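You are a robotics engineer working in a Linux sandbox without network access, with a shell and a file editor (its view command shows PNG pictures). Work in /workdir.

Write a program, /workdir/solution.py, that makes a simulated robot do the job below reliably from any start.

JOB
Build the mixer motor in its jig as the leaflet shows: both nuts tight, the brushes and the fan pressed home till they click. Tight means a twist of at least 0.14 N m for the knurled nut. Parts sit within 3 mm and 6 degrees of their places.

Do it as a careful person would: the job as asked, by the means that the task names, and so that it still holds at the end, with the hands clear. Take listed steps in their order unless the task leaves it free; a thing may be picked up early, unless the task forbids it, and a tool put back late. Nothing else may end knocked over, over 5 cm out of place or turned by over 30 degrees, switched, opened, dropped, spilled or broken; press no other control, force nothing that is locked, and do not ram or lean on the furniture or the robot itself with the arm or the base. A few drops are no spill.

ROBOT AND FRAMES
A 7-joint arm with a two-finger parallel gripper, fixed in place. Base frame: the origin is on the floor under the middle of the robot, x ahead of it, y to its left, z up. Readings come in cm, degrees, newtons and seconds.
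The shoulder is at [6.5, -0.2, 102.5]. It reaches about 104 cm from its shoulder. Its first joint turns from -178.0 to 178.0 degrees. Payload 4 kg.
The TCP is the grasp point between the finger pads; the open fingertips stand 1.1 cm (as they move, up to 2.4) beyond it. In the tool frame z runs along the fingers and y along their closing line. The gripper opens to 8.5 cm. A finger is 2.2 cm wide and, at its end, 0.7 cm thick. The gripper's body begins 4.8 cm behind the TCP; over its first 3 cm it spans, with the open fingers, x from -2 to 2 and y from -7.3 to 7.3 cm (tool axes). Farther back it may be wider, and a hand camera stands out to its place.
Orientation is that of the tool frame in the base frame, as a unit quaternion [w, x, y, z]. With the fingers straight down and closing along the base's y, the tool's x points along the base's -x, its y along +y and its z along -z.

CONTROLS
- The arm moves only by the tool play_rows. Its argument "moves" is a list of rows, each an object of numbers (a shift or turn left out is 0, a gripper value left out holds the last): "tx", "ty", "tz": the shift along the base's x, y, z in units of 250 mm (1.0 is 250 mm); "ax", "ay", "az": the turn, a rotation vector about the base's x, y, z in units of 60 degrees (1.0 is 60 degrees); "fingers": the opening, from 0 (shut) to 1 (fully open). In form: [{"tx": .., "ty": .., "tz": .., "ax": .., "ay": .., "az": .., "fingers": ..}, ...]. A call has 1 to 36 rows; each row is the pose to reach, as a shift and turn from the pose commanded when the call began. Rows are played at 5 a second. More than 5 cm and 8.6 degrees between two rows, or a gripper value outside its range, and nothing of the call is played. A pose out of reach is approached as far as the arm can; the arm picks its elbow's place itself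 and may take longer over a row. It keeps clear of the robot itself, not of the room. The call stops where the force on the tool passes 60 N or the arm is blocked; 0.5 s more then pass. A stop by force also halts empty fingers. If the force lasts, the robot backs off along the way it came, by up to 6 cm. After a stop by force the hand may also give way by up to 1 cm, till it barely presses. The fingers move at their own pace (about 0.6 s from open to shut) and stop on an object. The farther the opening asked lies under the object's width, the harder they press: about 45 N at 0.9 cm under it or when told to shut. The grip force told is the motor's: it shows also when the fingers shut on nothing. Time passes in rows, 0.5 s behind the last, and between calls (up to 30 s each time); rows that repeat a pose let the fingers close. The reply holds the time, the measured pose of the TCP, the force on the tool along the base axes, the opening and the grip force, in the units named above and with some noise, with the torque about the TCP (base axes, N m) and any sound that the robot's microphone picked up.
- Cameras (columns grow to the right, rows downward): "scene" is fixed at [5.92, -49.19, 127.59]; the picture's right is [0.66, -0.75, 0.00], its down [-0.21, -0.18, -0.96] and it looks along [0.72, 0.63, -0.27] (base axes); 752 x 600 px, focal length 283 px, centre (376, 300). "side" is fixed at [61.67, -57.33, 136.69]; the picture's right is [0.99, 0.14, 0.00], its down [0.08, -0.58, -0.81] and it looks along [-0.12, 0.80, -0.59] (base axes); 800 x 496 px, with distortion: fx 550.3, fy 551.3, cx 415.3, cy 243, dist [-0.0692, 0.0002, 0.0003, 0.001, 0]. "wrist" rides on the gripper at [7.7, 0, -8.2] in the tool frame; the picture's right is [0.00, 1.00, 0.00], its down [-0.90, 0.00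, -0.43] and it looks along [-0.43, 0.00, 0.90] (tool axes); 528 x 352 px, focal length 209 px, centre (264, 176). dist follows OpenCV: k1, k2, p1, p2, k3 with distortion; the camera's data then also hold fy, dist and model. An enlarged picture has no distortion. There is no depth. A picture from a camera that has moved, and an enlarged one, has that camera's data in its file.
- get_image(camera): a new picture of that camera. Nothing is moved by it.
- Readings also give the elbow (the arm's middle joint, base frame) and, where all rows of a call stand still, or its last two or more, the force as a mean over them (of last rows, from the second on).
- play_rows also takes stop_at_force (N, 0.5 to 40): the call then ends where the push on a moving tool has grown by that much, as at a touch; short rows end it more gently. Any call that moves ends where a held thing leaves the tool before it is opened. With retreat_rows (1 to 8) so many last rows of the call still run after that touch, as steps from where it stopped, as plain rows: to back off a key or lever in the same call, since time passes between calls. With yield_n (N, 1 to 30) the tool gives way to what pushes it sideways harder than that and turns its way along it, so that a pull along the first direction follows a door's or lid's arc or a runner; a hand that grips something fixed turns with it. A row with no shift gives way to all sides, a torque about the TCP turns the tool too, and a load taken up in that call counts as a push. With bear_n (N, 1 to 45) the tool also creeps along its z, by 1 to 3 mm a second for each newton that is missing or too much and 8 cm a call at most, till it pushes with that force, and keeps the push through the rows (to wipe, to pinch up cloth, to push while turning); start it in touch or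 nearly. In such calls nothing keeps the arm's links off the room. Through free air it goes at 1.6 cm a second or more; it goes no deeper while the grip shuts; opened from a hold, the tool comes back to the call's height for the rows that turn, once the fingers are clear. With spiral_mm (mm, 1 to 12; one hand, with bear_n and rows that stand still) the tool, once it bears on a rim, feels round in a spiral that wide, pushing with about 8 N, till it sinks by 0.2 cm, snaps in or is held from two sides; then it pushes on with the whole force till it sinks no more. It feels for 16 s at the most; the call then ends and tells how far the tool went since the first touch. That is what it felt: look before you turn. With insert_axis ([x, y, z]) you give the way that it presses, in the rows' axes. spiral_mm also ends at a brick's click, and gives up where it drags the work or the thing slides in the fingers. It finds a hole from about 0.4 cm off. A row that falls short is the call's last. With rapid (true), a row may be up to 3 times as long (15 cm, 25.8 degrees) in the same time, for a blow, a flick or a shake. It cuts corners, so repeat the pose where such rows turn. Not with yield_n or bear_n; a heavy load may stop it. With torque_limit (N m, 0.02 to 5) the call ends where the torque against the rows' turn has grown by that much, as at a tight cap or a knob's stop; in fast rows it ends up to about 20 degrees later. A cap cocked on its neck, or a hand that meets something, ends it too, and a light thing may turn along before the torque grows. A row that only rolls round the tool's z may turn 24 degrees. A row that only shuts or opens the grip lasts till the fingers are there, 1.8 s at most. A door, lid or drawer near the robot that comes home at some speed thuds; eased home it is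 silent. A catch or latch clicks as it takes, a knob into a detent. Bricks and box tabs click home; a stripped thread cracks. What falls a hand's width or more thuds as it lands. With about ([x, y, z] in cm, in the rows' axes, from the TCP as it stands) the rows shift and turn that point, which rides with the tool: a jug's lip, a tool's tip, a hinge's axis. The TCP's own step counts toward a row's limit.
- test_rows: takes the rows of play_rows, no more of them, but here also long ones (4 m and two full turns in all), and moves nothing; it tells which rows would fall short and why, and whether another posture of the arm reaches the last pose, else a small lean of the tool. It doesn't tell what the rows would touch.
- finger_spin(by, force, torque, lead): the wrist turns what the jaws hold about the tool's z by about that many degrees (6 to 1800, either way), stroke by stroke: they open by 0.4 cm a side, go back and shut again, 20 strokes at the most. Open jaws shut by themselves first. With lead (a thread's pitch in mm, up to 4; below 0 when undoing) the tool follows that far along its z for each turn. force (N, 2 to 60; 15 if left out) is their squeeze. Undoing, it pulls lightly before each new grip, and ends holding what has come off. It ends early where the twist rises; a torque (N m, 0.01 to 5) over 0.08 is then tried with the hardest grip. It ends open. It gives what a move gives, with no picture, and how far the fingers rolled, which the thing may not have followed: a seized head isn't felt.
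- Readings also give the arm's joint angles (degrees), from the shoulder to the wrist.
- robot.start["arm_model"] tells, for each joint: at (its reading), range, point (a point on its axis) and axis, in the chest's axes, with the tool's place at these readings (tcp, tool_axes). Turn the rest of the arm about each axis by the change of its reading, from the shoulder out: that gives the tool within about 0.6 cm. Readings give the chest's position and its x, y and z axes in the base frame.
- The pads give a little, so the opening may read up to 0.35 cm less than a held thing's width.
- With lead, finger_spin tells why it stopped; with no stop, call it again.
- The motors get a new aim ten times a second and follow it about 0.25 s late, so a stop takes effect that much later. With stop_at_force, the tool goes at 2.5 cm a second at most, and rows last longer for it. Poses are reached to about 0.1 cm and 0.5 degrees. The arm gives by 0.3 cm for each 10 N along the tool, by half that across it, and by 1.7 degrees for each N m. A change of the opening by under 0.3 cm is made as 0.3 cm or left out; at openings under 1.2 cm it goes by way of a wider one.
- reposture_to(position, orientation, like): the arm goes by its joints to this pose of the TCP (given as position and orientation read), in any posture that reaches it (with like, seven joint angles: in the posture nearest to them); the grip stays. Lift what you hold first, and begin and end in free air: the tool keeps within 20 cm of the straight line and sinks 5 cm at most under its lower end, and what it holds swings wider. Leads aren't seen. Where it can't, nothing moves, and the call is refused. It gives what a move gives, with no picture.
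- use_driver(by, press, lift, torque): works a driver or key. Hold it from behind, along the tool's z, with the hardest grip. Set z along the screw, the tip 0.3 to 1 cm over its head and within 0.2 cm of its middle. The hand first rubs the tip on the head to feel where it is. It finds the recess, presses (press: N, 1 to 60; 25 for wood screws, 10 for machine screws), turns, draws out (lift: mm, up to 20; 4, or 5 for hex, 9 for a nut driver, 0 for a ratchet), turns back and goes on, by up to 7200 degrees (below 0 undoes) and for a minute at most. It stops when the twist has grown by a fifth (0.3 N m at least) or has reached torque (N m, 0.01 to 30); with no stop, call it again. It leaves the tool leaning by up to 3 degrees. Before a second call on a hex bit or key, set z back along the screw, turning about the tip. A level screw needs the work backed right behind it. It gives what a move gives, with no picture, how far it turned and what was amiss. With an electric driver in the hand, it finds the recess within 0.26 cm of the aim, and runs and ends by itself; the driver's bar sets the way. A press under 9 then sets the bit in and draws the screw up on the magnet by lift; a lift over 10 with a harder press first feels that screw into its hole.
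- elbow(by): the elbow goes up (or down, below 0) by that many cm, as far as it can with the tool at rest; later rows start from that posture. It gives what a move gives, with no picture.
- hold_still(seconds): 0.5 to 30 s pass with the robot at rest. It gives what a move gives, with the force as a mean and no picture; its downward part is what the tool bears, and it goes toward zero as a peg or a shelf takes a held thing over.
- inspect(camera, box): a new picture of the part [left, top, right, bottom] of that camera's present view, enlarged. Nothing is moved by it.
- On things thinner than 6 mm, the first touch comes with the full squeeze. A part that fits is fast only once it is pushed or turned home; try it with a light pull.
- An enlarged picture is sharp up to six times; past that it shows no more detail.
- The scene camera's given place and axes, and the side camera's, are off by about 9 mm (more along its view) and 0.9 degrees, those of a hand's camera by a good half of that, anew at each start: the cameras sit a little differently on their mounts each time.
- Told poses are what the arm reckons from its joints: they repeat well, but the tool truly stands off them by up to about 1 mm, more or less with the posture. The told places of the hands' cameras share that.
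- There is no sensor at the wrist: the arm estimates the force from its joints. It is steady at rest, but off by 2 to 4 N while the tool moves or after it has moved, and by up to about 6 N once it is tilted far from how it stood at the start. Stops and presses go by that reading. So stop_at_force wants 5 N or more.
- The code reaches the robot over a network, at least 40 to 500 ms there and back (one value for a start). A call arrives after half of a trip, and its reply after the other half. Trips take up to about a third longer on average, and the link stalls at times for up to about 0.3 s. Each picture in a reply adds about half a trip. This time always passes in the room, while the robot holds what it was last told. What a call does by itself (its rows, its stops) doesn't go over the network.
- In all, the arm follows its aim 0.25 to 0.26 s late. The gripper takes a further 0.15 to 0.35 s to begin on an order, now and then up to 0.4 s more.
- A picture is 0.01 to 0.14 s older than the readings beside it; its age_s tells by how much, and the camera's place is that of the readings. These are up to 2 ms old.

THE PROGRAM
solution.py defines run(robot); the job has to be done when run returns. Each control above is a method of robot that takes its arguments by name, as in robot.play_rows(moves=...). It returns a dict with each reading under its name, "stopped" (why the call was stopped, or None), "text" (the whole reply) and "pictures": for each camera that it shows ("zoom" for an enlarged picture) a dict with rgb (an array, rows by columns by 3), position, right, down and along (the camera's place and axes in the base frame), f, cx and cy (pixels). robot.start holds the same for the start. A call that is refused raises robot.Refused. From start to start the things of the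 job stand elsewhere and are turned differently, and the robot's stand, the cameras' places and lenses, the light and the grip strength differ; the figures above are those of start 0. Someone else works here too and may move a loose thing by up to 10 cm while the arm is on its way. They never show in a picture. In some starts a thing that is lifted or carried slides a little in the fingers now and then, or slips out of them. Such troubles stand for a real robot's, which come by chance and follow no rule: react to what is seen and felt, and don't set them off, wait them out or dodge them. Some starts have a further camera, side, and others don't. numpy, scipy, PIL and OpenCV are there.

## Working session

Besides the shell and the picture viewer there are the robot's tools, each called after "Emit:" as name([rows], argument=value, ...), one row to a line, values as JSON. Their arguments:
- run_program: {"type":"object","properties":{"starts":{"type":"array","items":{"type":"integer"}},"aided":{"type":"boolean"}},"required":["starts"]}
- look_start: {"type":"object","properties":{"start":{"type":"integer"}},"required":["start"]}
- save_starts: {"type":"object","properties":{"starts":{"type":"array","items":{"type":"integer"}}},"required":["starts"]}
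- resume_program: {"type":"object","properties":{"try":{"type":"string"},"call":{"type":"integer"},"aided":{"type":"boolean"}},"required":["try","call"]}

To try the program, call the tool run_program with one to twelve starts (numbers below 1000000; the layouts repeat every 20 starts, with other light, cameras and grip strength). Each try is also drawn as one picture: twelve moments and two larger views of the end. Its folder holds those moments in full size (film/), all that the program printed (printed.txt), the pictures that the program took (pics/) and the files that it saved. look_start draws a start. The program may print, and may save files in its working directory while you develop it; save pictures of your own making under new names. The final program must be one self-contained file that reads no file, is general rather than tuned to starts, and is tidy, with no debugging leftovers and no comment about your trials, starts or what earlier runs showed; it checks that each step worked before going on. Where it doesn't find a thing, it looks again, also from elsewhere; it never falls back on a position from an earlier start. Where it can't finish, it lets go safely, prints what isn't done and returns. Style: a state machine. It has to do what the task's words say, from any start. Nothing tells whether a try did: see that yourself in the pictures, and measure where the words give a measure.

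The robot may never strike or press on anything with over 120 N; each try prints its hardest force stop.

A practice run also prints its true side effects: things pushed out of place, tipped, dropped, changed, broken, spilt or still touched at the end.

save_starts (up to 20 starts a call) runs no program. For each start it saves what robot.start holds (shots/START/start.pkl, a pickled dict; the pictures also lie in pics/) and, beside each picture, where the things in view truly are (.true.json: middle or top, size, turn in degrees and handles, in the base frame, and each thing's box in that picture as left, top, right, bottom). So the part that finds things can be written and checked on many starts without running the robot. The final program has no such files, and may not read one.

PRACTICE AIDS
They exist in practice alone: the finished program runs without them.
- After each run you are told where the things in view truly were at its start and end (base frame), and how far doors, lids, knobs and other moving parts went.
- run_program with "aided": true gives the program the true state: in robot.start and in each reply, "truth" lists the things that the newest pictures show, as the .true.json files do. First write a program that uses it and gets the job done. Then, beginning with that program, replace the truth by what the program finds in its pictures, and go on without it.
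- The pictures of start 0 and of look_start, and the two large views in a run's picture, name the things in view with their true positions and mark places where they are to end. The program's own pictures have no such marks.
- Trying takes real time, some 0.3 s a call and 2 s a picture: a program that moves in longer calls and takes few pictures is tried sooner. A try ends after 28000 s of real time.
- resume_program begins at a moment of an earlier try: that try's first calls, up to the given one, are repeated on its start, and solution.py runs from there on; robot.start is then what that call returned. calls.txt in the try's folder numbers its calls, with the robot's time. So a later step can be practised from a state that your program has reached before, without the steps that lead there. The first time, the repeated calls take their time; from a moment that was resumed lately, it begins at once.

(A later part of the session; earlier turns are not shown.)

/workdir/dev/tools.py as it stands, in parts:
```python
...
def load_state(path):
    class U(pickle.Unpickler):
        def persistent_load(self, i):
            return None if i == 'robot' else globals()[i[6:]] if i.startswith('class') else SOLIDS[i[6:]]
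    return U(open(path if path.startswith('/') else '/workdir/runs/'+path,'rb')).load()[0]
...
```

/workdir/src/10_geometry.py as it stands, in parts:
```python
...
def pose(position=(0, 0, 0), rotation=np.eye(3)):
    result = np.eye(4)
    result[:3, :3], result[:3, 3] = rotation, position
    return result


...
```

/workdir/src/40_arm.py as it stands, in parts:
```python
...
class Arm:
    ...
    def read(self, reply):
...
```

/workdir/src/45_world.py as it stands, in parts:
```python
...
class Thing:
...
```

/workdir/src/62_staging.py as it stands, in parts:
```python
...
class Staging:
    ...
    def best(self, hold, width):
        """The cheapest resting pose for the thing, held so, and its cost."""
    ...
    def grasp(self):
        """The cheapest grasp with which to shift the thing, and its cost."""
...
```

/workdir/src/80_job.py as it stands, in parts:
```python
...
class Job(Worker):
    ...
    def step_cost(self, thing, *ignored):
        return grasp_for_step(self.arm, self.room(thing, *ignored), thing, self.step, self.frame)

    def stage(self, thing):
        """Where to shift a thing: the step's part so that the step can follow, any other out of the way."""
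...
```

Emit:
run_program(starts=[101,102,104,105,106,107,110,111,112,113,114,118], aided=true)

```text
start 101: the program ran to its end; ended at 1423 s after 675 calls; force stops 0; side effects: none; picture: runs/052_start101/film.png
truly, at the start (base frame, cm): lower bracket middle [32.9, 61.8, 80.3], turned -40.0 degrees; sealed bearing middle [47.8, 29.2, 73.7], turned -48.0 degrees; mixer armature middle [5.2, 72.6, 73.8], turned 47.0 degrees; air baffle middle [2.7, 63.8, 72.8], turned -28.0 degrees; field coil middle [17.5, 49.1, 75.6], turned 8.0 degrees; upper bracket middle [43.2, 55.0, 73.7], turned -57.0 degrees; sealed bearing middle [51.8, 24.7, 73.7], turned -48.0 degrees; spacer sleeve middle [33.0, 31.9, 74.1], turned 58.0 degrees; spacer sleeve middle [59.8, 8.8, 74.1], turned 172.0 degrees; knurled nut middle [51.1, 33.7, 72.8], turned 4.0 degrees; carbon brush middle [60.2, 29.2, 72.7], turned -71.0 degrees; knurled nut middle [60.7, 36.2, 72.8], turned 57.0 degrees; carbon brush middle [68.8, 29.4, 72.7], turned -70.0 degrees; cooling fan middle [53.3, 47.0, 72.8], turned 13.0 degrees; parts board middle [49.1, 22.4, 73.0], turned -48.0 degrees
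truly, at the end (base frame, cm): lower bracket middle [35.2, 42.3, 81.3], turned -46.0 degrees; sealed bearing middle [35.2, 42.3, 75.1], turned -38.0 degrees; mixer armature middle [35.2, 42.3, 82.6], turned -135.0 degrees; air baffle middle [35.2, 42.3, 77.5], turned -45.0 degrees; field coil middle [35.2, 42.3, 80.9], turned 135.0 degrees; upper bracket middle [35.2, 42.3, 86.9], turned -46.0 degrees; sealed bearing middle [35.2, 42.3, 88.9], turned -1.0 degrees; spacer sleeve middle [32.5, 45.1, 85.5], turned 141.0 degrees; spacer sleeve middle [37.9, 39.5, 85.5], turned -94.0 degrees; knurled nut middle [32.5, 45.1, 89.0], turned 45.0 degrees; carbon brush middle [32.9, 40.0, 86.0], turned -46.0 degrees; knurled nut middle [37.9, 39.5, 89.0], turned 105.0 degrees; carbon brush middle [37.6, 44.6, 86.0], turned 134.0 degrees; cooling fan middle [35.2, 42.3, 90.9], turned 75.0 degrees; parts board middle [49.1, 22.4, 73.0], turned -48.0 degrees
done 14 None the brush has slid in the fingers

start 102: the program ran to its end; ended at 778 s after 489 calls; force stops 0; side effects: none; picture: runs/052_start102/film.png
truly, at the start (base frame, cm): lower bracket middle [8.2, 80.3, 80.3], turned -126.0 degrees; sealed bearing middle [44.1, 33.1, 73.7], turned -34.0 degrees; mixer armature middle [30.6, 62.4, 73.8], turned -123.0 degrees; air baffle middle [2.5, 67.0, 72.8], turned -34.0 degrees; field coil middle [19.9, 60.4, 75.6], turned 147.0 degrees; upper bracket middle [48.3, 54.6, 73.7], turned -106.0 degrees; sealed bearing middle [49.1, 29.8, 73.7], turned -34.0 degrees; spacer sleeve middle [47.8, 26.2, 74.9], turned 175.0 degrees; spacer sleeve middle [26.1, 40.5, 72.6], turned -44.0 degrees; knurled nut middle [39.6, 50.5, 72.8], turned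 -28.0 degrees; carbon brush middle [51.3, 40.3, 72.7], turned -22.0 degrees; knurled nut middle [21.4, 44.7, 72.8], turned 73.0 degrees; carbon brush middle [58.5, 34.2, 72.7], turned -47.0 degrees; cooling fan middle [66.4, 33.2, 72.8], turned 58.0 degrees; parts board middle [47.1, 26.9, 73.0], turned -34.0 degrees
truly, at the end (base frame, cm): lower bracket middle [31.6, 45.9, 81.3], turned 135.0 degrees; mixer armature middle [31.6, 45.8, 82.6], turned 135.0 degrees; air baffle middle [31.5, 45.8, 77.5], turned -45.0 degrees; field coil middle [31.6, 45.9, 80.9], turned 135.0 degrees; upper bracket middle [48.3, 54.6, 73.7], turned -106.0 degrees; sealed bearing middle [49.1, 29.8, 73.7], turned -34.0 degrees; spacer sleeve middle [47.8, 26.2, 74.9], turned 175.0 degrees; spacer sleeve middle [18.3, 58.9, 72.6], turned 180.0 degrees; knurled nut middle [39.6, 50.5, 72.8], turned -28.0 degrees; carbon brush middle [51.3, 40.3, 72.7], turned -22.0 degrees; knurled nut middle [21.4, 44.7, 72.8], turned 73.0 degrees; carbon brush middle [58.5, 34.2, 72.7], turned -47.0 degrees; cooling fan middle [66.4, 33.2, 72.8], turned 58.0 degrees
done 5 None there is no way to grasp the sleeve

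start 104: the program ran to its end; ended at 1766 s after 809 calls; force stops 0; side effects: none; picture: runs/052_start104/film.png
truly, at the start (base frame, cm): lower bracket middle [28.5, 55.6, 80.3], turned 73.0 degrees; sealed bearing middle [42.8, 29.3, 73.7], turned -45.0 degrees; mixer armature middle [8.2, 73.8, 73.8], turned -37.0 degrees; air baffle middle [5.1, 54.9, 72.8], turned -149.0 degrees; field coil middle [16.2, 48.3, 75.6], turned -57.0 degrees; upper bracket middle [27.6, 34.1, 73.7], turned -135.0 degrees; sealed bearing middle [47.0, 25.0, 73.7], turned -45.0 degrees; spacer sleeve middle [39.2, 32.2, 73.2], turned -118.0 degrees; spacer sleeve middle [37.9, 16.3, 74.1], turned -92.0 degrees; knurled nut middle [61.0, 29.4, 72.8], turned 90.0 degrees; carbon brush middle [55.7, 40.0, 72.7], turned -42.0 degrees; knurled nut middle [55.5, 33.0, 72.8], turned 134.0 degrees; carbon brush middle [58.5, 36.4, 72.7], turned -52.0 degrees; cooling fan middle [46.1, 43.4, 72.8], turned -175.0 degrees; parts board middle [44.5, 22.5, 73.0], turned -45.0 degrees
truly, at the end (base frame, cm): lower bracket middle [31.7, 38.8, 81.3], turned 135.0 degrees; sealed bearing middle [31.7, 38.8, 75.1], turned -6.0 degrees; mixer armature middle [31.7, 38.8, 82.6], turned -135.0 degrees; air baffle middle [31.7, 38.8, 77.5], turned -45.0 degrees; field coil middle [31.7, 38.8, 80.9], turned -45.0 degrees; upper bracket middle [31.7, 38.8, 86.9], turned -45.0 degrees; sealed bearing middle [31.7, 38.8, 88.8], turned 6.0 degrees; spacer sleeve middle [28.9, 41.5, 85.5], turned -110.0 degrees; spacer sleeve middle [34.4, 36.0, 85.5], turned -13.0 degrees; knurled nut middle [34.4, 36.0, 89.0], turned 143.0 degrees; carbon brush middle [29.3, 36.4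, 86.0], turned -45.0 degrees; knurled nut middle [28.9, 41.5, 89.0], turned -172.0 degrees; carbon brush middle [34.0, 41.1, 86.0], turned 135.0 degrees; cooling fan middle [31.7, 38.8, 90.9], turned -135.0 degrees; parts board middle [44.4, 22.6, 73.0], turned -43.0 degrees
done 14 None the nut is not where it was seen

start 105: the program ran to its end; ended at 1511 s after 675 calls; force stops 0; side effects: none; picture: runs/052_start105/film.png
truly, at the start (base frame, cm): lower bracket middle [41.2, 60.5, 80.3], turned 128.0 degrees; sealed bearing middle [50.1, 28.8, 73.7], turned -54.0 degrees; mixer armature middle [25.2, 64.6, 73.8], turned -149.0 degrees; air baffle middle [30.4, 52.4, 72.8], turned 67.0 degrees; field coil middle [22.7, 40.9, 75.6], turned 92.0 degrees; upper bracket middle [58.4, 34.6, 73.7], turned -72.0 degrees; sealed bearing middle [53.6, 23.9, 73.7], turned -54.0 degrees; spacer sleeve middle [69.1, 35.5, 74.1], turned -17.0 degrees; spacer sleeve middle [59.3, 6.3, 74.1], turned 33.0 degrees; knurled nut middle [59.9, 11.6, 72.8], turned -49.0 degrees; carbon brush middle [69.3, 30.8, 72.7], turned -53.0 degrees; knurled nut middle [60.5, 44.1, 72.8], turned 42.0 degrees; carbon brush middle [70.2, 20.6, 72.7], turned -33.0 degrees; cooling fan middle [43.0, 47.6, 72.8], turned -117.0 degrees; drilled block middle [18.4, 60.9, 73.2], turned -16.0 degrees
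truly, at the end (base frame, cm): lower bracket middle [38.7, 38.8, 81.3], turned 134.0 degrees; sealed bearing middle [38.7, 38.8, 75.1], turned -42.0 degrees; mixer armature middle [38.7, 38.8, 82.7], turned -123.0 degrees; air baffle middle [38.7, 38.8, 77.5], turned 134.0 degrees; field coil middle [38.8, 38.8, 80.9], turned 134.0 degrees; upper bracket middle [38.7, 38.8, 86.9], turned -46.0 degrees; sealed bearing middle [38.8, 38.8, 88.9], turned -19.0 degrees; spacer sleeve middle [36.1, 41.5, 85.5], turned 58.0 degrees; spacer sleeve middle [41.5, 35.9, 85.5], turned 130.0 degrees; knurled nut middle [41.5, 36.0, 89.0], turned -99.0 degrees; carbon brush middle [36.4, 36.5, 86.0], turned -46.0 degrees; knurled nut middle [36.0, 41.6, 89.0], turned 118.0 degrees; carbon brush middle [41.1, 41.1, 86.0], turned 135.0 degrees; cooling fan middle [38.8, 38.8, 90.9], turned -45.0 degrees; parts board middle [50.8, 21.9, 73.0], turned -54.0 degrees
done 14 None None

start 106: the program ran to its end; ended at 1871 s after 813 calls; force stops 0; side effects: none; picture: runs/052_start106/film.png
truly, at the start (base frame, cm): lower bracket middle [51.7, 51.0, 80.3], turned 38.0 degrees; sealed bearing middle [50.7, 26.3, 73.7], turned -45.0 degrees; mixer armature middle [28.2, 43.5, 73.9], turned 109.0 degrees; air baffle middle [25.2, 52.2, 72.8], turned -85.0 degrees; field coil middle [43.9, 59.5, 75.6], turned -121.0 degrees; upper bracket middle [60.9, 38.3, 73.7], turned 24.0 degrees; sealed bearing middle [55.0, 22.1, 73.7], turned -45.0 degrees; spacer sleeve middle [68.4, 22.0, 74.1], turned 166.0 degrees; spacer sleeve middle [52.7, 43.0, 74.1], turned -78.0 degrees; knurled nut middle [33.2, 31.5, 72.8], turned 120.0 degrees; carbon brush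 middle [60.0, 25.7, 72.7], turned -17.0 degrees; knurled nut middle [46.7, 23.8, 73.6], turned 60.0 degrees; carbon brush middle [72.1, 27.7, 72.7], turned -17.0 degrees; cooling fan middle [75.5, 24.0, 72.8], turned 123.0 degrees; parts board middle [52.5, 19.6, 73.0], turned -45.0 degrees
truly, at the end (base frame, cm): lower bracket middle [38.7, 38.8, 81.3], turned -46.0 degrees; sealed bearing middle [38.7, 38.7, 75.1], turned -60.0 degrees; mixer armature middle [38.7, 38.7, 82.6], turned -102.0 degrees; air baffle middle [38.7, 38.7, 77.5], turned -46.0 degrees; field coil middle [38.8, 38.8, 80.9], turned -45.0 degrees; upper bracket middle [38.7, 38.8, 86.9], turned 134.0 degrees; sealed bearing middle [38.7, 38.8, 88.8], turned 5.0 degrees; spacer sleeve middle [36.0, 41.6, 85.5], turned -110.0 degrees; spacer sleeve middle [41.5, 36.0, 85.5], turned -155.0 degrees; knurled nut middle [41.5, 36.0, 89.0], turned 93.0 degrees; carbon brush middle [41.1, 41.1, 86.0], turned 134.0 degrees; knurled nut middle [36.0, 41.6, 89.0], turned 125.0 degrees; carbon brush middle [36.4, 36.5, 86.0], turned -45.0 degrees; cooling fan middle [38.7, 38.7, 90.9], turned -134.0 degrees; parts board middle [52.5, 19.6, 73.0], turned -45.0 degrees
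done 14 None the armature is not where it was seen

start 107: the program ran to its end; ended at 795 s after 564 calls; force stops 0; side effects: none; picture: runs/052_start107/film.png
truly, at the start (base frame, cm): lower bracket middle [4.7, 64.7, 80.3], turned -94.0 degrees; sealed bearing middle [47.7, 32.4, 73.7], turned -55.0 degrees; mixer armature middle [20.5, 44.4, 74.0], turned 89.0 degrees; air baffle middle [21.8, 37.9, 72.8], turned -51.0 degrees; field coil middle [33.0, 61.1, 75.6], turned -35.0 degrees; upper bracket middle [44.0, 51.4, 73.7], turned 61.0 degrees; sealed bearing middle [51.2, 27.5, 73.7], turned -55.0 degrees; spacer sleeve middle [41.5, 62.5, 74.1], turned -147.0 degrees; spacer sleeve middle [27.5, 53.6, 74.1], turned 175.0 degrees; knurled nut middle [66.8, 29.7, 72.8], turned -134.0 degrees; carbon brush middle [61.9, 38.6, 72.7], turned -67.0 degrees; knurled nut middle [54.0, 50.0, 72.8], turned 119.0 degrees; carbon brush middle [63.0, 19.9, 72.7], turned -54.0 degrees; cooling fan middle [40.5, 29.1, 73.9], turned -82.0 degrees; drilled block middle [18.2, 67.7, 73.2], turned -45.0 degrees
truly, at the end (base frame, cm): lower bracket middle [35.2, 42.3, 81.3], turned 135.0 degrees; sealed bearing middle [35.2, 42.4, 75.1], turned -30.0 degrees; mixer armature middle [20.5, 44.4, 74.0], turned 89.0 degrees; air baffle middle [35.2, 42.4, 77.5], turned -45.0 degrees; field coil middle [37.1, 68.7, 74.8], turned -8.0 degrees; upper bracket middle [44.0, 51.4, 73.7], turned 61.0 degrees; sealed bearing middle [51.2, 27.5, 73.7], turned -55.0 degrees; spacer sleeve middle [41.5, 62.5, 74.1], turned -147.0 degrees; spacer sleeve middle [27.5, 53.6, 74.1], turned 175.0 degrees; knurled nut middle [66.8, 29.7, 72.8],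 turned -134.0 degrees; carbon brush middle [61.9, 38.6, 72.7], turned -67.0 degrees; knurled nut middle [54.0, 50.0, 72.8], turned 119.0 degrees; carbon brush middle [63.0, 19.9, 72.7], turned -54.0 degrees; cooling fan middle [40.5, 29.1, 73.9], turned -82.0 degrees
done 3 None no field coil is to be found

start 110: the program ran to its end; ended at 1742 s after 812 calls; force stops 0; side effects: none; picture: runs/052_start110/film.png
truly, at the start (base frame, cm): lower bracket middle [13.7, 54.1, 80.3], turned 123.0 degrees; sealed bearing middle [50.8, 28.0, 73.7], turned -44.0 degrees; mixer armature middle [29.7, 55.7, 73.8], turned 24.0 degrees; air baffle middle [44.6, 57.7, 72.8], turned -158.0 degrees; field coil middle [27.4, 48.7, 75.6], turned -52.0 degrees; upper bracket middle [69.2, 10.9, 73.7], turned -19.0 degrees; sealed bearing middle [55.2, 23.8, 73.7], turned -44.0 degrees; spacer sleeve middle [36.8, 31.1, 74.1], turned 99.0 degrees; spacer sleeve middle [48.0, 50.2, 74.1], turned 116.0 degrees; knurled nut middle [70.6, 31.8, 72.8], turned -82.0 degrees; carbon brush middle [59.0, 33.4, 72.7], turned -24.0 degrees; knurled nut middle [53.6, 18.3, 73.6], turned 49.0 degrees; carbon brush middle [63.6, 31.4, 72.7], turned -24.0 degrees; cooling fan middle [62.4, 35.3, 72.8], turned -26.0 degrees; parts board middle [52.8, 21.3, 73.0], turned -44.0 degrees
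truly, at the end (base frame, cm): lower bracket middle [38.7, 38.8, 81.3], turned 135.0 degrees; sealed bearing middle [38.8, 38.8, 75.1], turned -30.0 degrees; mixer armature middle [38.7, 38.8, 82.6], turned -169.0 degrees; air baffle middle [38.7, 38.7, 77.5], turned 134.0 degrees; field coil middle [38.7, 38.8, 80.9], turned -45.0 degrees; upper bracket middle [38.7, 38.7, 86.9], turned 135.0 degrees; sealed bearing middle [38.7, 38.8, 88.8], turned -25.0 degrees; spacer sleeve middle [36.0, 41.5, 85.5], turned 98.0 degrees; spacer sleeve middle [41.5, 36.0, 85.5], turned 170.0 degrees; knurled nut middle [41.5, 36.0, 89.0], turned -29.0 degrees; carbon brush middle [36.4, 36.4, 86.0], turned -45.0 degrees; knurled nut middle [36.0, 41.5, 89.0], turned 106.0 degrees; carbon brush middle [41.1, 41.0, 86.0], turned 135.0 degrees; cooling fan middle [38.7, 38.8, 90.9], turned 45.0 degrees; parts board middle [52.7, 21.3, 73.0], turned -44.0 degrees
done 14 None the brush has slid in the fingers

start 111: the program ran to its end; ended at 1870 s after 778 calls; force stops 0; side effects: none; picture: runs/052_start111/film.png
truly, at the start (base frame, cm): lower bracket middle [28.4, 53.2, 80.3], turned -149.0 degrees; sealed bearing middle [48.5, 30.3, 73.7], turned -41.0 degrees; mixer armature middle [47.1, 51.6, 73.8], turned 153.0 degrees; air baffle middle [4.5, 70.6, 72.8], turned -91.0 degrees; field coil middle [19.7, 47.1, 75.6], turned -41.0 degrees; upper bracket middle [38.5, 61.3, 73.7], turned 65.0 degrees; sealed bearing middle [53.1, 26.4, 73.7], turned -41.0 degrees; spacer sleeve middle [38.0, 28.1, 74.1], turned -22.0 degrees; spacer sleeve middle [47.1, 41.1, 74.1], turned -113.0 degrees; knurled nut middle [40.6, 51.6, 72.8], turned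 11.0 degrees; carbon brush middle [54.9, 42.1, 72.7], turned -44.0 degrees; knurled nut middle [62.1, 45.7, 72.8], turned -96.0 degrees; carbon brush middle [64.7, 35.9, 72.7], turned -48.0 degrees; cooling fan middle [67.1, 17.9, 72.8], turned 120.0 degrees; drilled block middle [18.2, 67.7, 73.2], turned -45.0 degrees
truly, at the end (base frame, cm): lower bracket middle [35.2, 42.3, 81.3], turned 134.0 degrees; sealed bearing middle [35.2, 42.3, 75.1], turned -17.0 degrees; mixer armature middle [35.2, 42.3, 82.6], turned -135.0 degrees; air baffle middle [35.2, 42.3, 77.5], turned -45.0 degrees; field coil middle [35.2, 42.3, 80.9], turned -46.0 degrees; upper bracket middle [35.2, 42.3, 86.9], turned 135.0 degrees; sealed bearing middle [35.2, 42.3, 88.9], turned -40.0 degrees; spacer sleeve middle [32.5, 45.1, 85.5], turned 40.0 degrees; spacer sleeve middle [37.9, 39.5, 85.5], turned -55.0 degrees; knurled nut middle [37.9, 39.5, 89.0], turned 37.0 degrees; carbon brush middle [37.5, 44.6, 86.0], turned 135.0 degrees; knurled nut middle [32.5, 45.1, 89.0], turned -53.0 degrees; carbon brush middle [32.9, 40.0, 86.0], turned -45.0 degrees; cooling fan middle [35.2, 42.3, 90.9], turned -164.0 degrees; parts board middle [50.8, 23.7, 73.0], turned -41.0 degrees
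done 14 None the sleeve has slid in the fingers

start 112: the program ran to its end; ended at 1746 s after 842 calls; force stops 1, the hardest at 60 N; side effects: none; picture: runs/052_start112/film.png
truly, at the start (base frame, cm): lower bracket middle [29.6, 51.6, 80.3], turned -104.0 degrees; sealed bearing middle [50.9, 26.3, 73.7], turned -47.0 degrees; mixer armature middle [33.5, 66.4, 73.8], turned -167.0 degrees; air baffle middle [13.9, 71.1, 72.8], turned 60.0 degrees; field coil middle [45.8, 51.0, 75.6], turned -45.0 degrees; upper bracket middle [36.1, 30.1, 73.7], turned 79.0 degrees; sealed bearing middle [55.0, 21.9, 73.7], turned -47.0 degrees; spacer sleeve middle [49.0, 29.2, 74.9], turned 160.0 degrees; spacer sleeve middle [62.5, 5.7, 74.1], turned -127.0 degrees; knurled nut middle [58.1, 31.1, 72.8], turned -94.0 degrees; carbon brush middle [64.6, 26.1, 72.7], turned -33.0 degrees; knurled nut middle [66.4, 31.9, 72.8], turned -115.0 degrees; carbon brush middle [67.8, 23.9, 72.7], turned -29.0 degrees; cooling fan middle [71.8, 15.4, 72.8], turned 159.0 degrees; drilled block middle [21.8, 64.2, 73.2], turned -45.0 degrees
truly, at the end (base frame, cm): lower bracket middle [38.8, 38.8, 81.3], turned -45.0 degrees; sealed bearing middle [38.8, 38.8, 75.1], turned -108.0 degrees; mixer armature middle [38.8, 38.7, 82.6], turned -149.0 degrees; air baffle middle [38.8, 38.8, 77.5], turned 134.0 degrees; field coil middle [38.7, 38.8, 80.9], turned -46.0 degrees; upper bracket middle [38.8, 38.7, 86.9], turned -45.0 degrees; sealed bearing middle [38.8, 38.7, 88.9], turned -11.0 degrees; spacer sleeve middle [36.1, 41.5, 85.5], turned -131.0 degrees; spacer sleeve middle [41.5, 36.0, 85.5], turned -30.0 degrees; knurled nut middle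 [36.0, 41.5, 89.0], turned -45.0 degrees; carbon brush middle [36.5, 36.4, 86.0], turned -45.0 degrees; knurled nut middle [41.5, 36.0, 89.0], turned -62.0 degrees; carbon brush middle [41.1, 41.0, 86.0], turned 135.0 degrees; cooling fan middle [38.8, 38.7, 90.9], turned -133.0 degrees; parts board middle [52.5, 19.5, 73.0], turned -47.0 degrees
done 14 None None

start 113: the program ran to its end; ended at 1737 s after 742 calls; force stops 0; side effects: none; picture: runs/052_start113/film.png
truly, at the start (base frame, cm): lower bracket middle [57.7, 47.0, 80.3], turned -27.0 degrees; sealed bearing middle [43.3, 26.1, 73.7], turned -86.0 degrees; mixer armature middle [36.2, 73.3, 73.8], turned -64.0 degrees; air baffle middle [34.1, 46.1, 72.8], turned -52.0 degrees; field coil middle [43.5, 58.8, 75.6], turned 17.0 degrees; upper bracket middle [55.6, 22.4, 73.7], turned -89.0 degrees; sealed bearing middle [43.7, 20.1, 73.7], turned -86.0 degrees; spacer sleeve middle [58.8, 39.5, 74.1], turned 68.0 degrees; spacer sleeve middle [45.9, 5.5, 74.1], turned 19.0 degrees; knurled nut middle [71.4, 6.9, 72.8], turned -94.0 degrees; carbon brush middle [50.3, 14.9, 72.7], turned -107.0 degrees; knurled nut middle [34.7, 18.1, 73.6], turned 147.0 degrees; carbon brush middle [62.7, 15.3, 72.7], turned -110.0 degrees; cooling fan middle [66.3, 14.7, 73.1], turned 145.0 degrees; parts board middle [40.2, 19.8, 73.0], turned -86.0 degrees
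truly, at the end (base frame, cm): lower bracket middle [44.8, 40.0, 81.3], turned -91.0 degrees; mixer armature middle [44.8, 40.0, 82.6], turned 90.0 degrees; air baffle middle [44.8, 40.0, 77.5], turned -91.0 degrees; field coil middle [44.9, 40.0, 80.9], turned 89.0 degrees; upper bracket middle [44.8, 40.0, 86.9], turned -91.0 degrees; spacer sleeve middle [44.9, 43.8, 85.5], turned 91.0 degrees; spacer sleeve middle [44.7, 36.0, 85.5], turned 71.0 degrees; knurled nut middle [44.8, 36.1, 89.0], turned -65.0 degrees; carbon brush middle [41.5, 40.0, 86.0], turned -91.0 degrees; knurled nut middle [44.9, 43.9, 89.0], turned 151.0 degrees; carbon brush middle [48.1, 39.9, 86.0], turned 89.0 degrees; cooling fan middle [44.8, 40.0, 90.9], turned -151.0 degrees; parts board middle [40.2, 19.8, 73.0], turned -86.0 degrees
done 14 None None

start 114: the program ran to its end; ended at 1859 s after 773 calls; force stops 0; side effects: none; picture: runs/052_start114/film.png
truly, at the start (base frame, cm): lower bracket middle [24.0, 75.3, 80.3], turned 118.0 degrees; sealed bearing middle [37.7, 37.7, 73.7], turned -45.0 degrees; mixer armature middle [31.7, 66.0, 73.8], turned -167.0 degrees; air baffle middle [2.8, 68.3, 72.8], turned -51.0 degrees; field coil middle [15.5, 58.4, 75.6], turned 47.0 degrees; upper bracket middle [46.0, 52.8, 73.7], turned 31.0 degrees; sealed bearing middle [41.9, 33.4, 73.7], turned -45.0 degrees; spacer sleeve middle [49.2, 60.3, 74.1], turned -53.0 degrees; spacer sleeve middle [17.7, 46.2, 74.1], turned -175.0 degrees; knurled nut middle [16.0, 50.3, 72.8], turned -50.0 degrees; carbon brush middle [47.6, 39.3, 72.7], turned -13.0 degrees; knurled nut middle [35.4, 53.7, 72.8], turned 157.0 degrees; carbon brush middle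 [53.2, 39.0, 72.7], turned -44.0 degrees; cooling fan middle [58.0, 23.7, 72.8], turned 4.0 degrees; parts board middle [39.5, 31.0, 73.0], turned -45.0 degrees
truly, at the end (base frame, cm): lower bracket middle [28.1, 49.4, 81.3], turned 135.0 degrees; sealed bearing middle [28.1, 49.4, 75.1], turned -80.0 degrees; mixer armature middle [28.1, 49.4, 82.7], turned -119.0 degrees; air baffle middle [28.2, 49.4, 77.5], turned -45.0 degrees; field coil middle [28.2, 49.4, 80.9], turned 135.0 degrees; upper bracket middle [28.1, 49.4, 86.9], turned 134.0 degrees; sealed bearing middle [28.1, 49.4, 88.9], turned -12.0 degrees; spacer sleeve middle [30.9, 46.7, 85.5], turned -2.0 degrees; spacer sleeve middle [25.4, 52.2, 85.5], turned -147.0 degrees; knurled nut middle [30.9, 46.7, 89.0], turned -31.0 degrees; carbon brush middle [25.8, 47.1, 86.0], turned -46.0 degrees; knurled nut middle [25.4, 52.2, 89.0], turned 160.0 degrees; carbon brush middle [30.5, 51.7, 86.0], turned 135.0 degrees; cooling fan middle [28.1, 49.4, 90.9], turned 76.0 degrees; parts board middle [39.5, 30.9, 73.0], turned -45.0 degrees
done 14 None the upper bracket has slid in the fingers

start 118: the program ran to its end; ended at 1516 s after 702 calls; force stops 0; side effects: none; picture: runs/052_start118/film.png
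truly, at the start (base frame, cm): lower bracket middle [26.4, 52.3, 80.3], turned -127.0 degrees; sealed bearing middle [52.3, 27.0, 73.7], turned -45.0 degrees; mixer armature middle [31.0, 34.7, 73.8], turned -163.0 degrees; air baffle middle [7.2, 69.2, 72.8], turned -2.0 degrees; field coil middle [46.3, 58.2, 75.6], turned 59.0 degrees; upper bracket middle [58.0, 37.7, 73.7], turned 89.0 degrees; sealed bearing middle [56.6, 22.8, 73.7], turned -45.0 degrees; spacer sleeve middle [39.7, 27.4, 74.1], turned -38.0 degrees; spacer sleeve middle [73.7, 37.3, 74.1], turned -127.0 degrees; knurled nut middle [62.5, 6.2, 72.8], turned -163.0 degrees; carbon brush middle [68.2, 31.3, 72.7], turned -35.0 degrees; knurled nut middle [41.1, 50.2, 72.8], turned 21.0 degrees; carbon brush middle [68.8, 19.0, 72.7], turned -38.0 degrees; cooling fan middle [47.3, 22.3, 74.0], turned -125.0 degrees; parts board middle [54.1, 20.3, 73.0], turned -45.0 degrees
truly, at the end (base frame, cm): lower bracket middle [38.8, 38.7, 81.3], turned 134.0 degrees; mixer armature middle [38.8, 38.8, 82.7], turned -102.0 degrees; air baffle middle [38.7, 38.8, 77.5], turned -45.0 degrees; field coil middle [38.8, 38.8, 80.9], turned 135.0 degrees; upper bracket middle [38.8, 38.8, 86.9], turned 135.0 degrees; spacer sleeve middle [41.5, 36.0, 85.5], turned -86.0 degrees; spacer sleeve middle [36.0, 41.6, 85.5], turned -171.0 degrees; knurled nut middle [36.0, 41.5, 89.0], turned -87.0 degrees; carbon brush middle [41.1, 41.1, 86.0], turned 135.0 degrees; knurled nut middle [41.5, 36.0, 89.0], turned 44.0 degrees; carbon brush middle [36.4, 36.5, 86.0], turned -45.0 degrees; cooling fan middle [38.8, 38.8, 90.9], turned -135.0 degrees; parts board middle [54.1, 20.3, 73.0], turned -45.0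 degrees
done 14 None the bearing has slid in the fingers
```

```bash
cd /workdir; sed -i 's/| grep -v "changed by as much" |/| grep -v "changed by as much\\|torque asked\\|^.[0-9]. REPOST\\|unsure=False\\|has slid in the\\|STOP.*left the tool" |/' tr; ./tr 052 12 150
```

```text
--- 101: done 14 None the brush has slid in the fingers
--- 102: done 5 None there is no way to grasp the sleeve
[179] MOVED air baffle [10.2, 62.2, 72.8] 0 from (2.5, 67.0, 72.8) tcp [3.1, 58.65, 80.15]
[183] TROUBLE in pick: the air baffle is no longer there 
[189] TROUBLE in choose: the air baffle is not where it was seen 
[428] TROUBLE in plan: there is no way to grasp the sleeve 
[433] TROUBLE in plan: there is no way to grasp the sleeve 
[438] TROUBLE in plan: there is no way to grasp the sleeve 
[443] TROUBLE in plan: there is no way to grasp the sleeve 
[448] TROUBLE in plan: there is no way to grasp the sleeve 
[453] TROUBLE in plan: there is no way to grasp the sleeve 
[458] TROUBLE in plan: there is no way to grasp the sleeve 
[463] TROUBLE in plan: there is no way to grasp the sleeve 
[468] TROUBLE in plan: there is no way to grasp the sleeve 
--- 104: done 14 None the nut is not where it was seen
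[196] JOINTS [29.2, 35.2, -42.7, 84.2, -155.3, -70.3, 126.4]
[200] REPOSTURE joints=[ 64.9  18.8  15.7  73.2  -4.9  88.6 -55.3] how=[ 45.     0.   -59.95]
[315] SLID kind=sleeve by=1.11 unsure=True
[318] SLID kind=sleeve by=1.20 unsure=True
[322] SLID kind=sleeve by=0.38 unsure=True
[331] TROUBLE in plan: there is no way to grasp the sleeve 
[350] SLID kind=sleeve by=0.00 unsure=True
[529] MOVED knurled nut [57.1, 26.4, 72.8] 0 from (61.0, 29.4, 72.8) tcp [55.55, 32.84, 75.27]
[533] TROUBLE in pick: the fingers missed the nut 
[539] TROUBLE in choose: the nut is not where it was seen 
--- 105: done 14 None None
--- 106: done 14 None the armature is not where it was seen
[254] TROUBLE in choose: the armature is not where it was seen 
--- 107: done 3 None no field coil is to be found
[263] LOST width=4.52 asked=4.50 at=[32.99 61.19 89.63] text=stopped in row 5: the held thing left the tool; the commanded pose is now the measured on
[263] TROUBLE in bring: the part slipped out of the fingers 
[264] MOVED field coil [37.1, 68.7, 74.8] 90 from (34.6, 69.1, 74.9) tcp [33.0, 61.22, 92.71]
[436] TROUBLE in choose: the field coil is not where it was seen 
[500] TROUBLE in choose: the field coil is not where it was seen 
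--- 110: done 14 None the brush has slid in the fingers
[185] TROUBLE in verify: the lower bearing is not fast 
--- 111: done 14 None the sleeve has slid in the fingers
[240] TROUBLE in choose: the armature is not where it was seen 
--- 112: done 14 None None
[176] STOP play_rows stopped in row 2: the force on the tool passed its limit at 60 N (the readings are from after the stop); the commanded pose is no
--- 113: done 14 None None
--- 114: done 14 None the upper bracket has slid in the fingers
[267] LOST width=1.35 asked=1.38 at=[18.09 65.25 78.13] text=stopped in row 13: the held thing left the tool; the commanded pose is now the measured o
[267] TROUBLE in set_down: the part slipped out of the fingers 
--- 118: done 14 None the bearing has slid in the fingers
```

```bash
cd /workdir && ./lg 052 102 340 430 "aimed\|anchor\|push\|in hand\|closed\|pre-grasp\|==" 170 | head -20; cat > /tmp/t2.py <<'E'
exec(open('/workdir/dev/tools.py').read())
for f in sorted(glob.glob('runs/052_start102/s*_5_plan.pkl'))[:3]:
    j=load_state('/workdir/'+f); th=j.part; print(f,th.pose[:3,2],th.centre,j.step_cost(th)[0])
    st=j.stage(th); c,g=st.grasp(); print(c,g.pitch); c,p=st.best(g.hold,1.2); print(c,p[:3,2]); print({k:round(float(v),1) for k,v in st.sequels.items()})
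    print(j.step_cost(Thing('sleeve',p),th))
E
python /tmp/t2.py
```

```text
[342] inserted short=-0.07 force=[-0.4 2.4 2.2] off=[0.05 -0.01 -0.08]
[350] verified armature share 0.58 at [31.57 45.81 82.68] moved [0.01 0.04 -0.] rot [0.08 0.13 -0.] TRUE [31.6, 45.8, 82.6] tilt 0 local=[-0.04 0.03 0.8] tilt=0.18
[356] located sleeve share 0.48 at [26.09 40.41 72.58] moved [-0.32 -0.41 0.] rot [0.1 0.1 2.22] TRUE [26.1, 40.5, 72.6] tilt 90 flat=True
[356] grasp kind=sleeve staging=True pitch=-100 hold=[-2.26 0.01 2.8] polar=[63.3 45.79 74.84 -2.91 -9.57 163.09]
[365] set down back=False at=[18.47 58. 74.8] polar=[77.86 59.32 74.8 -2.21 9.89 12.59]
[380] located sleeve share 0.61 at [18.63 58.75 72.58] moved [0.18 0.04 -0.03] rot [-0.38 0.04 0.36] TRUE [18.6, 58.8, 72.6] tilt 90 flat=True
[380] grasp kind=sleeve staging=True pitch=-90 hold=[-2.11 0. 3.2] polar=[77.64 59.01 74.69 -0. 0. 12.82]
[390] set down back=False at=[18.43 57.7 74.65] polar=[77.84 59.01 74.65 -0. 0.02 11.96]
[404] located sleeve share 0.62 at [18.09 58.74 72.58] moved [-0.31 0.05 -0.04] rot [0.22 -0.04 0.72] TRUE [18.1, 58.8, 72.6] tilt 90 flat=True
[404] grasp kind=sleeve staging=True pitch=-90 hold=[-2.11 -0. 3.2] polar=[78.14 58.89 74.69 -0. 0. 12.69]
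[414] set down back=False at=[18.43 57.61 74.71] polar=[77.83 58.92 74.71 -0.09 0.44 11.7]
[428] located sleeve share 0.60 at [18.37 58.82 72.58] moved [-0.13 0.06 -0.01] rot [0.03 -0. -0.52] TRUE [18.3, 58.9, 72.6] tilt 90 flat=True
[428] TROUBLE in plan: there is no way to grasp the sleeve 
runs/052_start102/s0356_5_plan.pkl [ 0.69   0.724 -0.   ] [26.094 40.412 72.581] inf
14.668886737130247 -100
12.48720440001372 [-0.002 -1.     0.   ]
{(0, 0, 9): 12.0, (0, 0, 8): 12.0, (0, 0, 10): 12.0, (0, 0, 7): 12.0, (0, 0, 11): 12.0, (0, 0, 6): 12.0, (0, 0, 0): 12.0, (0, 0, 5): 12.0, (1, 0, 7): 12.0, (1, 0, 6): 12.0, (1, 0, 8): 12.0, (1, 0, 5): 12.0, (1, 0, 9): 12.0, (1, 0, 4): 12.0, (0, 0, 1): 12.0, (1, 0, 10): 12.0, (2, 0, 7): 12.0, (2, 0, 10): 12.0, (1, 0, 3): 12.0, (2, 0, 6): 12.0, (2, 0, 11): 12.0, (0, 0, 4): 12.0, (3, 0, 6): 12.0, (3, 0, 7): 12.0, (3, 0, 5): 12.0, (3, 0, 8): 12.0, (2, 0, 9): 12.0, (2, 0, 8): 12.0, (3, 0, 4): 12.0, (2, 0, 5): 12.0, (4, 0, 7): 12.0, (4, 0, 6): 12.0, (4, 0, 8): 12.0, (4, 0, 5): 12.0, (2, 0, 0): 12.0, (3, 0, 9): 12.0, (4, 0, 9): 12.0, (4, 0, 4): 12.0, (3, 0, 3): 12.0, (1, 0, 11): 12.0, (4, 0, 10): 12.0, (1, 0, 2): 12.0, (3, 0, 10): 12.0, (4, 0, 3): 12.0, (5, 0, 9): 12.0, (5, 0, 8): 12.0, (5, 0, 10): 12.0, (5, 0, 7): 12.0, (5, 0, 11): 12.0, (2, 0, 4): 12.0, (2, 0, 1): 12.0, (5, 0, 6): 12.0, (0, 0, 2): 12.0, (3, 0, 2): 12.0, (5, 0, 0): 12.0, (4, 0, 11): 12.0, (5, 0, 5): 12.0, (3, 0, 11): 12.0, (0, 0, 3): 12.0, (4, 0, 2): 12.0, (5, 0, 1): 12.0, (1, 0, 0): 12.0, (1, 0, 1): 12.0, (2, 0, 3): 12.0, (5, 0, 4): 12.0, (3, 0, 1): 12.0, (2, 0, 2): 12.0, (4, 0, 0): 12.0, (5, 0, 2): 12.0, (3, 0, 0): 12.0, (4, 0, 1): 12.0, (5, 0, 3): 12.0}
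(inf, None)
runs/052_start102/s0380_5_plan.pkl [ 0.008 -1.     0.   ] [18.627 58.751 72.581] inf
12.314271652099777 -90
12.094214358341521 [-0. -1.  0.]
{(0, 0, 9): 12.0, (0, 0, 8): 12.0, (0, 0, 10): 12.0, (0, 0, 7): 12.0, (0, 0, 11): 12.0, (0, 0, 6): 12.0, (0, 0, 0): 12.0, (0, 0, 5): 12.0, (0, 0, 1): 12.0, (1, 0, 8): 12.0, (1, 0, 9): 12.0, (1, 0, 7): 12.0, (1, 0, 10): 12.0, (0, 0, 4): 12.0, (1, 0, 6): 12.0, (1, 0, 11): 12.0, (1, 0, 5): 12.0, (1, 0, 0): 12.0, (2, 0, 7): 12.0, (2, 0, 6): 12.0, (2, 0, 8): 12.0, (2, 0, 5): 12.0, (2, 0, 9): 12.0, (2, 0, 4): 12.0, (3, 0, 9): 12.0, (3, 0, 8): 12.0, (3, 0, 10): 12.0, (3, 0, 7): 12.0, (3, 0, 11): 12.0, (1, 0, 4): 12.0, (2, 0, 10): 12.0, (0, 0, 2): 12.0, (1, 0, 1): 12.0, (2, 0, 3): 12.0, (3, 0, 6): 12.0, (3, 0, 0): 12.0, (4, 0, 6): 12.0, (4, 0, 7): 12.0, (4, 0, 5): 12.0, (4, 0, 8): 12.0, (5, 0, 7): 12.0, (5, 0, 6): 12.0, (5, 0, 8): 12.0, (5, 0, 5): 12.0, (0, 0, 3): 12.0, (4, 0, 4): 12.0, (5, 0, 9): 12.0, (3, 0, 5): 12.0, (4, 0, 9): 12.0, (5, 0, 4): 12.0, (4, 0, 3): 12.0, (5, 0, 10): 12.0, (2, 0, 11): 12.0, (3, 0, 1): 12.0, (2, 0, 2): 12.0, (4, 0, 10): 12.0, (5, 0, 3): 12.0, (4, 0, 2): 12.0, (1, 0, 3): 12.0, (5, 0, 11): 12.0, (3, 0, 4): 12.0, (1, 0, 2): 12.0, (4, 0, 11): 12.0, (5, 0, 2): 12.0, (3, 0, 2): 12.0, (2, 0, 0): 12.0, (2, 0, 1): 12.0, (4, 0, 1): 12.0, (5, 0, 0): 12.0, (3, 0, 3): 12.0, (4, 0, 0): 12.0, (5, 0, 1): 12.0}
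(inf, None)
runs/052_start102/s0404_5_plan.pkl [ 0.014 -1.     0.   ] [18.088 58.739 72.581] inf
12.31883293255747 -90
12.098780905820984 [ 0.001 -1.     0.   ]
{(0, 0, 9): 12.0, (0, 0, 8): 12.0, (0, 0, 10): 12.0, (0, 0, 7): 12.0, (0, 0, 11): 12.0, (0, 0, 6): 12.0, (0, 0, 0): 12.0, (0, 0, 5): 12.0, (0, 0, 1): 12.0, (1, 0, 8): 12.0, (1, 0, 9): 12.0, (1, 0, 7): 12.0, (1, 0, 10): 12.0, (0, 0, 4): 12.0, (1, 0, 6): 12.0, (1, 0, 11): 12.0, (1, 0, 5): 12.0, (1, 0, 0): 12.0, (2, 0, 7): 12.0, (2, 0, 6): 12.0, (2, 0, 8): 12.0, (2, 0, 5): 12.0, (2, 0, 9): 12.0, (2, 0, 4): 12.0, (3, 0, 9): 12.0, (3, 0, 8): 12.0, (3, 0, 10): 12.0, (3, 0, 7): 12.0, (3, 0, 11): 12.0, (1, 0, 4): 12.0, (2, 0, 10): 12.0, (3, 0, 6): 12.0, (0, 0, 2): 12.0, (1, 0, 1): 12.0, (2, 0, 3): 12.0, (3, 0, 0): 12.0, (4, 0, 6): 12.0, (4, 0, 7): 12.0, (4, 0, 5): 12.0, (4, 0, 8): 12.0, (5, 0, 7): 12.0, (5, 0, 6): 12.0, (5, 0, 8): 12.0, (5, 0, 5): 12.0, (0, 0, 3): 12.0, (4, 0, 4): 12.0, (3, 0, 5): 12.0, (5, 0, 9): 12.0, (4, 0, 9): 12.0, (5, 0, 4): 12.0, (4, 0, 3): 12.0, (5, 0, 10): 12.0, (2, 0, 11): 12.0, (3, 0, 1): 12.0, (2, 0, 2): 12.0, (4, 0, 10): 12.0, (5, 0, 3): 12.0, (4, 0, 2): 12.0, (1, 0, 3): 12.0, (3, 0, 4): 12.0, (5, 0, 11): 12.0, (1, 0, 2): 12.0, (4, 0, 11): 12.0, (5, 0, 2): 12.0, (3, 0, 2): 12.0, (2, 0, 0): 12.0, (2, 0, 1): 12.0, (4, 0, 1): 12.0, (5, 0, 0): 12.0, (3, 0, 3): 12.0, (4, 0, 0): 12.0, (5, 0, 1): 12.0}
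(inf, None)
```

```bash
cd /workdir && ./lg 052 112 150 200 "aimed\|anchor" 130 | head -50; ./lg 052 106 245 256 "aimed\|anchor" 170; ./lg 052 111 233 242 "aimed\|anchor" 170; grep -h "stock " runs/052_start{106,111}/log.txt | grep -v == | cut -c1-170
```

```text
[150] push short=0.38 off=[-0.02 -0.11 -0.] force=[-6.3 -0.4 14.6] sound=[]
[151] push short=0.38 off=[-0.09 -0.07 -0.] force=[-5.5 1.9 13.5] sound=[]
[152] push short=0.37 off=[-0.11 -0. 0.] force=[-3.5 1.6 13.1] sound=[]
[153] push short=0.37 off=[-0.08 0.07 0.] force=[-3.5 1.6 13.3] sound=[]
[154] push short=0.37 off=[-0.01 0.09 0.] force=[-3.1 0. 15.1] sound=[]
[155] push short=0.37 off=[0.12 0.13 0.] force=[-3.6 -1.6 14.3] sound=[]
[156] push short=0.37 off=[0.18 -0.02 -0.] force=[-5.8 -1.5 14.6] sound=[]
[157] push short=0.37 off=[0.11 -0.15 -0.] force=[-8.4 0. 14.9] sound=[]
[158] push short=0.37 off=[-0.03 -0.2 -0.] force=[-7.7 2. 14.2] sound=[]
[159] push short=0.37 off=[-0.18 -0.11 -0.] force=[-4.3 4.3 10.7] sound=[]
[160] push short=0.36 off=[-0.17 -0.1 -0.] force=[-2.8 5.3 13.3] sound=[]
[161] push short=0.36 off=[-0.22 0.04 0.] force=[-0.6 5. 12.5] sound=[]
[162] push short=0.36 off=[-0.21 0.05 0.] force=[1. 4.2 14.2] sound=[]
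[163] push short=0.36 off=[-0.15 0.18 0.] force=[2.3 1.9 14.7] sound=[]
[164] push short=0.36 off=[-0.01 0.23 0.] force=[3.8 0.2 13.3] sound=[]
[166] == seat lower bearing t=373
[171] push short=0.40 off=[0.02 0.02 0.] force=[-1. 0.8 1.5] sound=[]
[172] push short=0.39 off=[0.01 0.01 -0.] force=[-1.2 0.2 5.1] sound=[]
[173] push short=0.38 off=[0.01 0.01 -0.] force=[-2.5 -1.3 10.8] sound=[]
[174] push short=0.38 off=[0.01 0.02 0.] force=[-3.3 -2.3 14.6] sound=[]
[175] push short=0.37 off=[0.02 0.02 0.] force=[-4.5 -4. 20.2] sound=[]
[176] STOP play_rows stopped in row 2: the force on the tool passed its limit at 60 N (the readings are from after the stop); the 
[177] seated aside=0 left=0.37
[181] push short=0.04 off=[-0.01 0. 0.] force=[0.9 0.1 5.6] sound=[]
[182] push short=0.03 off=[-0.01 0.01 0.] force=[-0.6 -1.6 11.4] sound=[]
[183] push short=0.03 off=[-0.01 0.02 0.] force=[-1.5 -2.7 15.1] sound=[]
[184] push short=0.02 off=[-0.01 0.02 0.] force=[-2.9 -4.3 20.5] sound=[]
[185] push short=0.01 off=[0. 0.02 0.] force=[-3.1 -6.4 24.8] sound=[]
[186] push short=0.01 off=[0. 0.02 0.] force=[-3.8 -7.4 28.7] sound=[]
[187] push short=0.00 off=[0.01 0.03 0.] force=[-5. -9. 34.3] sound=[]
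[188] push short=0.00 off=[0.01 0.03 0.] force=[-7.1 -10.7 38.7] sound=[]
[189] push short=-0.01 off=[0.01 0.03 0.] force=[-8. -11.8 42.4] sound=[]
[190] seated aside=0.65 left=-0.01
[194] push short=0.05 off=[-0.07 0.04 0.] force=[-1. -0.1 2.7] sound=[]
[195] push short=0.04 off=[-0.06 0.04 0.] force=[-0.3 -0.8 7.] sound=[]
[196] push short=0.03 off=[-0.05 0.04 0.] force=[-1. -3.5 13.3] sound=[]
[197] push short=0.03 off=[-0.05 0.05 0.] force=[-1.9 -4.6 17.1] sound=[]
[198] push short=0.02 off=[-0.05 0.05 0.] force=[-2.6 -7.4 23.1] sound=[]
[199] push short=0.02 off=[-0.04 0.05 0.] force=[-3.3 -8.4 27.] sound=[]
[200] push short=0.01 off=[-0.04 0.05 0.] force=[-3.8 -11. 33.2] sound=[]
[249] verified field coil share 0.59 at [38.77 38.76 80.77] moved [0.03 -0.02 -0.13] rot [-0.4 0.17 0.25] TRUE [38.8, 38.7, 80.9] tilt 0 local=[0.05 -0.02 4.15] tilt=0.45
[249] == choose armature t=526
[254] located armature share 0.16 at [74.76 50.53 74.81] moved [-4.72 -2.62 0.63] rot [17.84 -0.42 177.27] TRUE [28.2, 43.5, 73.9] tilt 88 flat=False
[254] TROUBLE in choose: the armature is not where it was seen 
[254] == survey armature t=535
[235] verified field coil share 0.57 at [35.26 42.18 80.77] moved [-0. -0.03 -0.13] rot [-0.14 0.51 -0.95] TRUE [35.2, 42.2, 80.9] tilt 0 local=[0.01 -0.05 4.15] tilt=0.5
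[235] == choose armature t=514
[240] located armature share 0.33 at [47.22 51.58 73.8] moved [0.01 -0.1 0.43] rot [4.27 8.38 1.] TRUE [47.1, 51.6, 73.8] tilt 90 flat=True
[240] TROUBLE in choose: the armature is not where it was seen 
[240] == survey armature t=520
[86] stock boar0.1 bloc0.1 arma52.2 fiel0.4 lowe0.3 uppe0.1 air 0.1 fan0.2 slee0.1 bear0.1 nut0.2 bear0.1 slee0.1 nut0.2 brus0.4 brus0.0 missing []
[311] stock arma0.1 missing []
[85] stock boar0.3 bloc0.1 arma0.4 fiel0.4 lowe0.3 uppe0.1 air 0.2 fan0.2 slee0.2 nut0.3 nut0.2 bear0.3 brus0.1 bear0.3 brus0.4 slee0.1 missing []
[297] stock  missing ['armature']
[352] stock arma0.4 missing []
```

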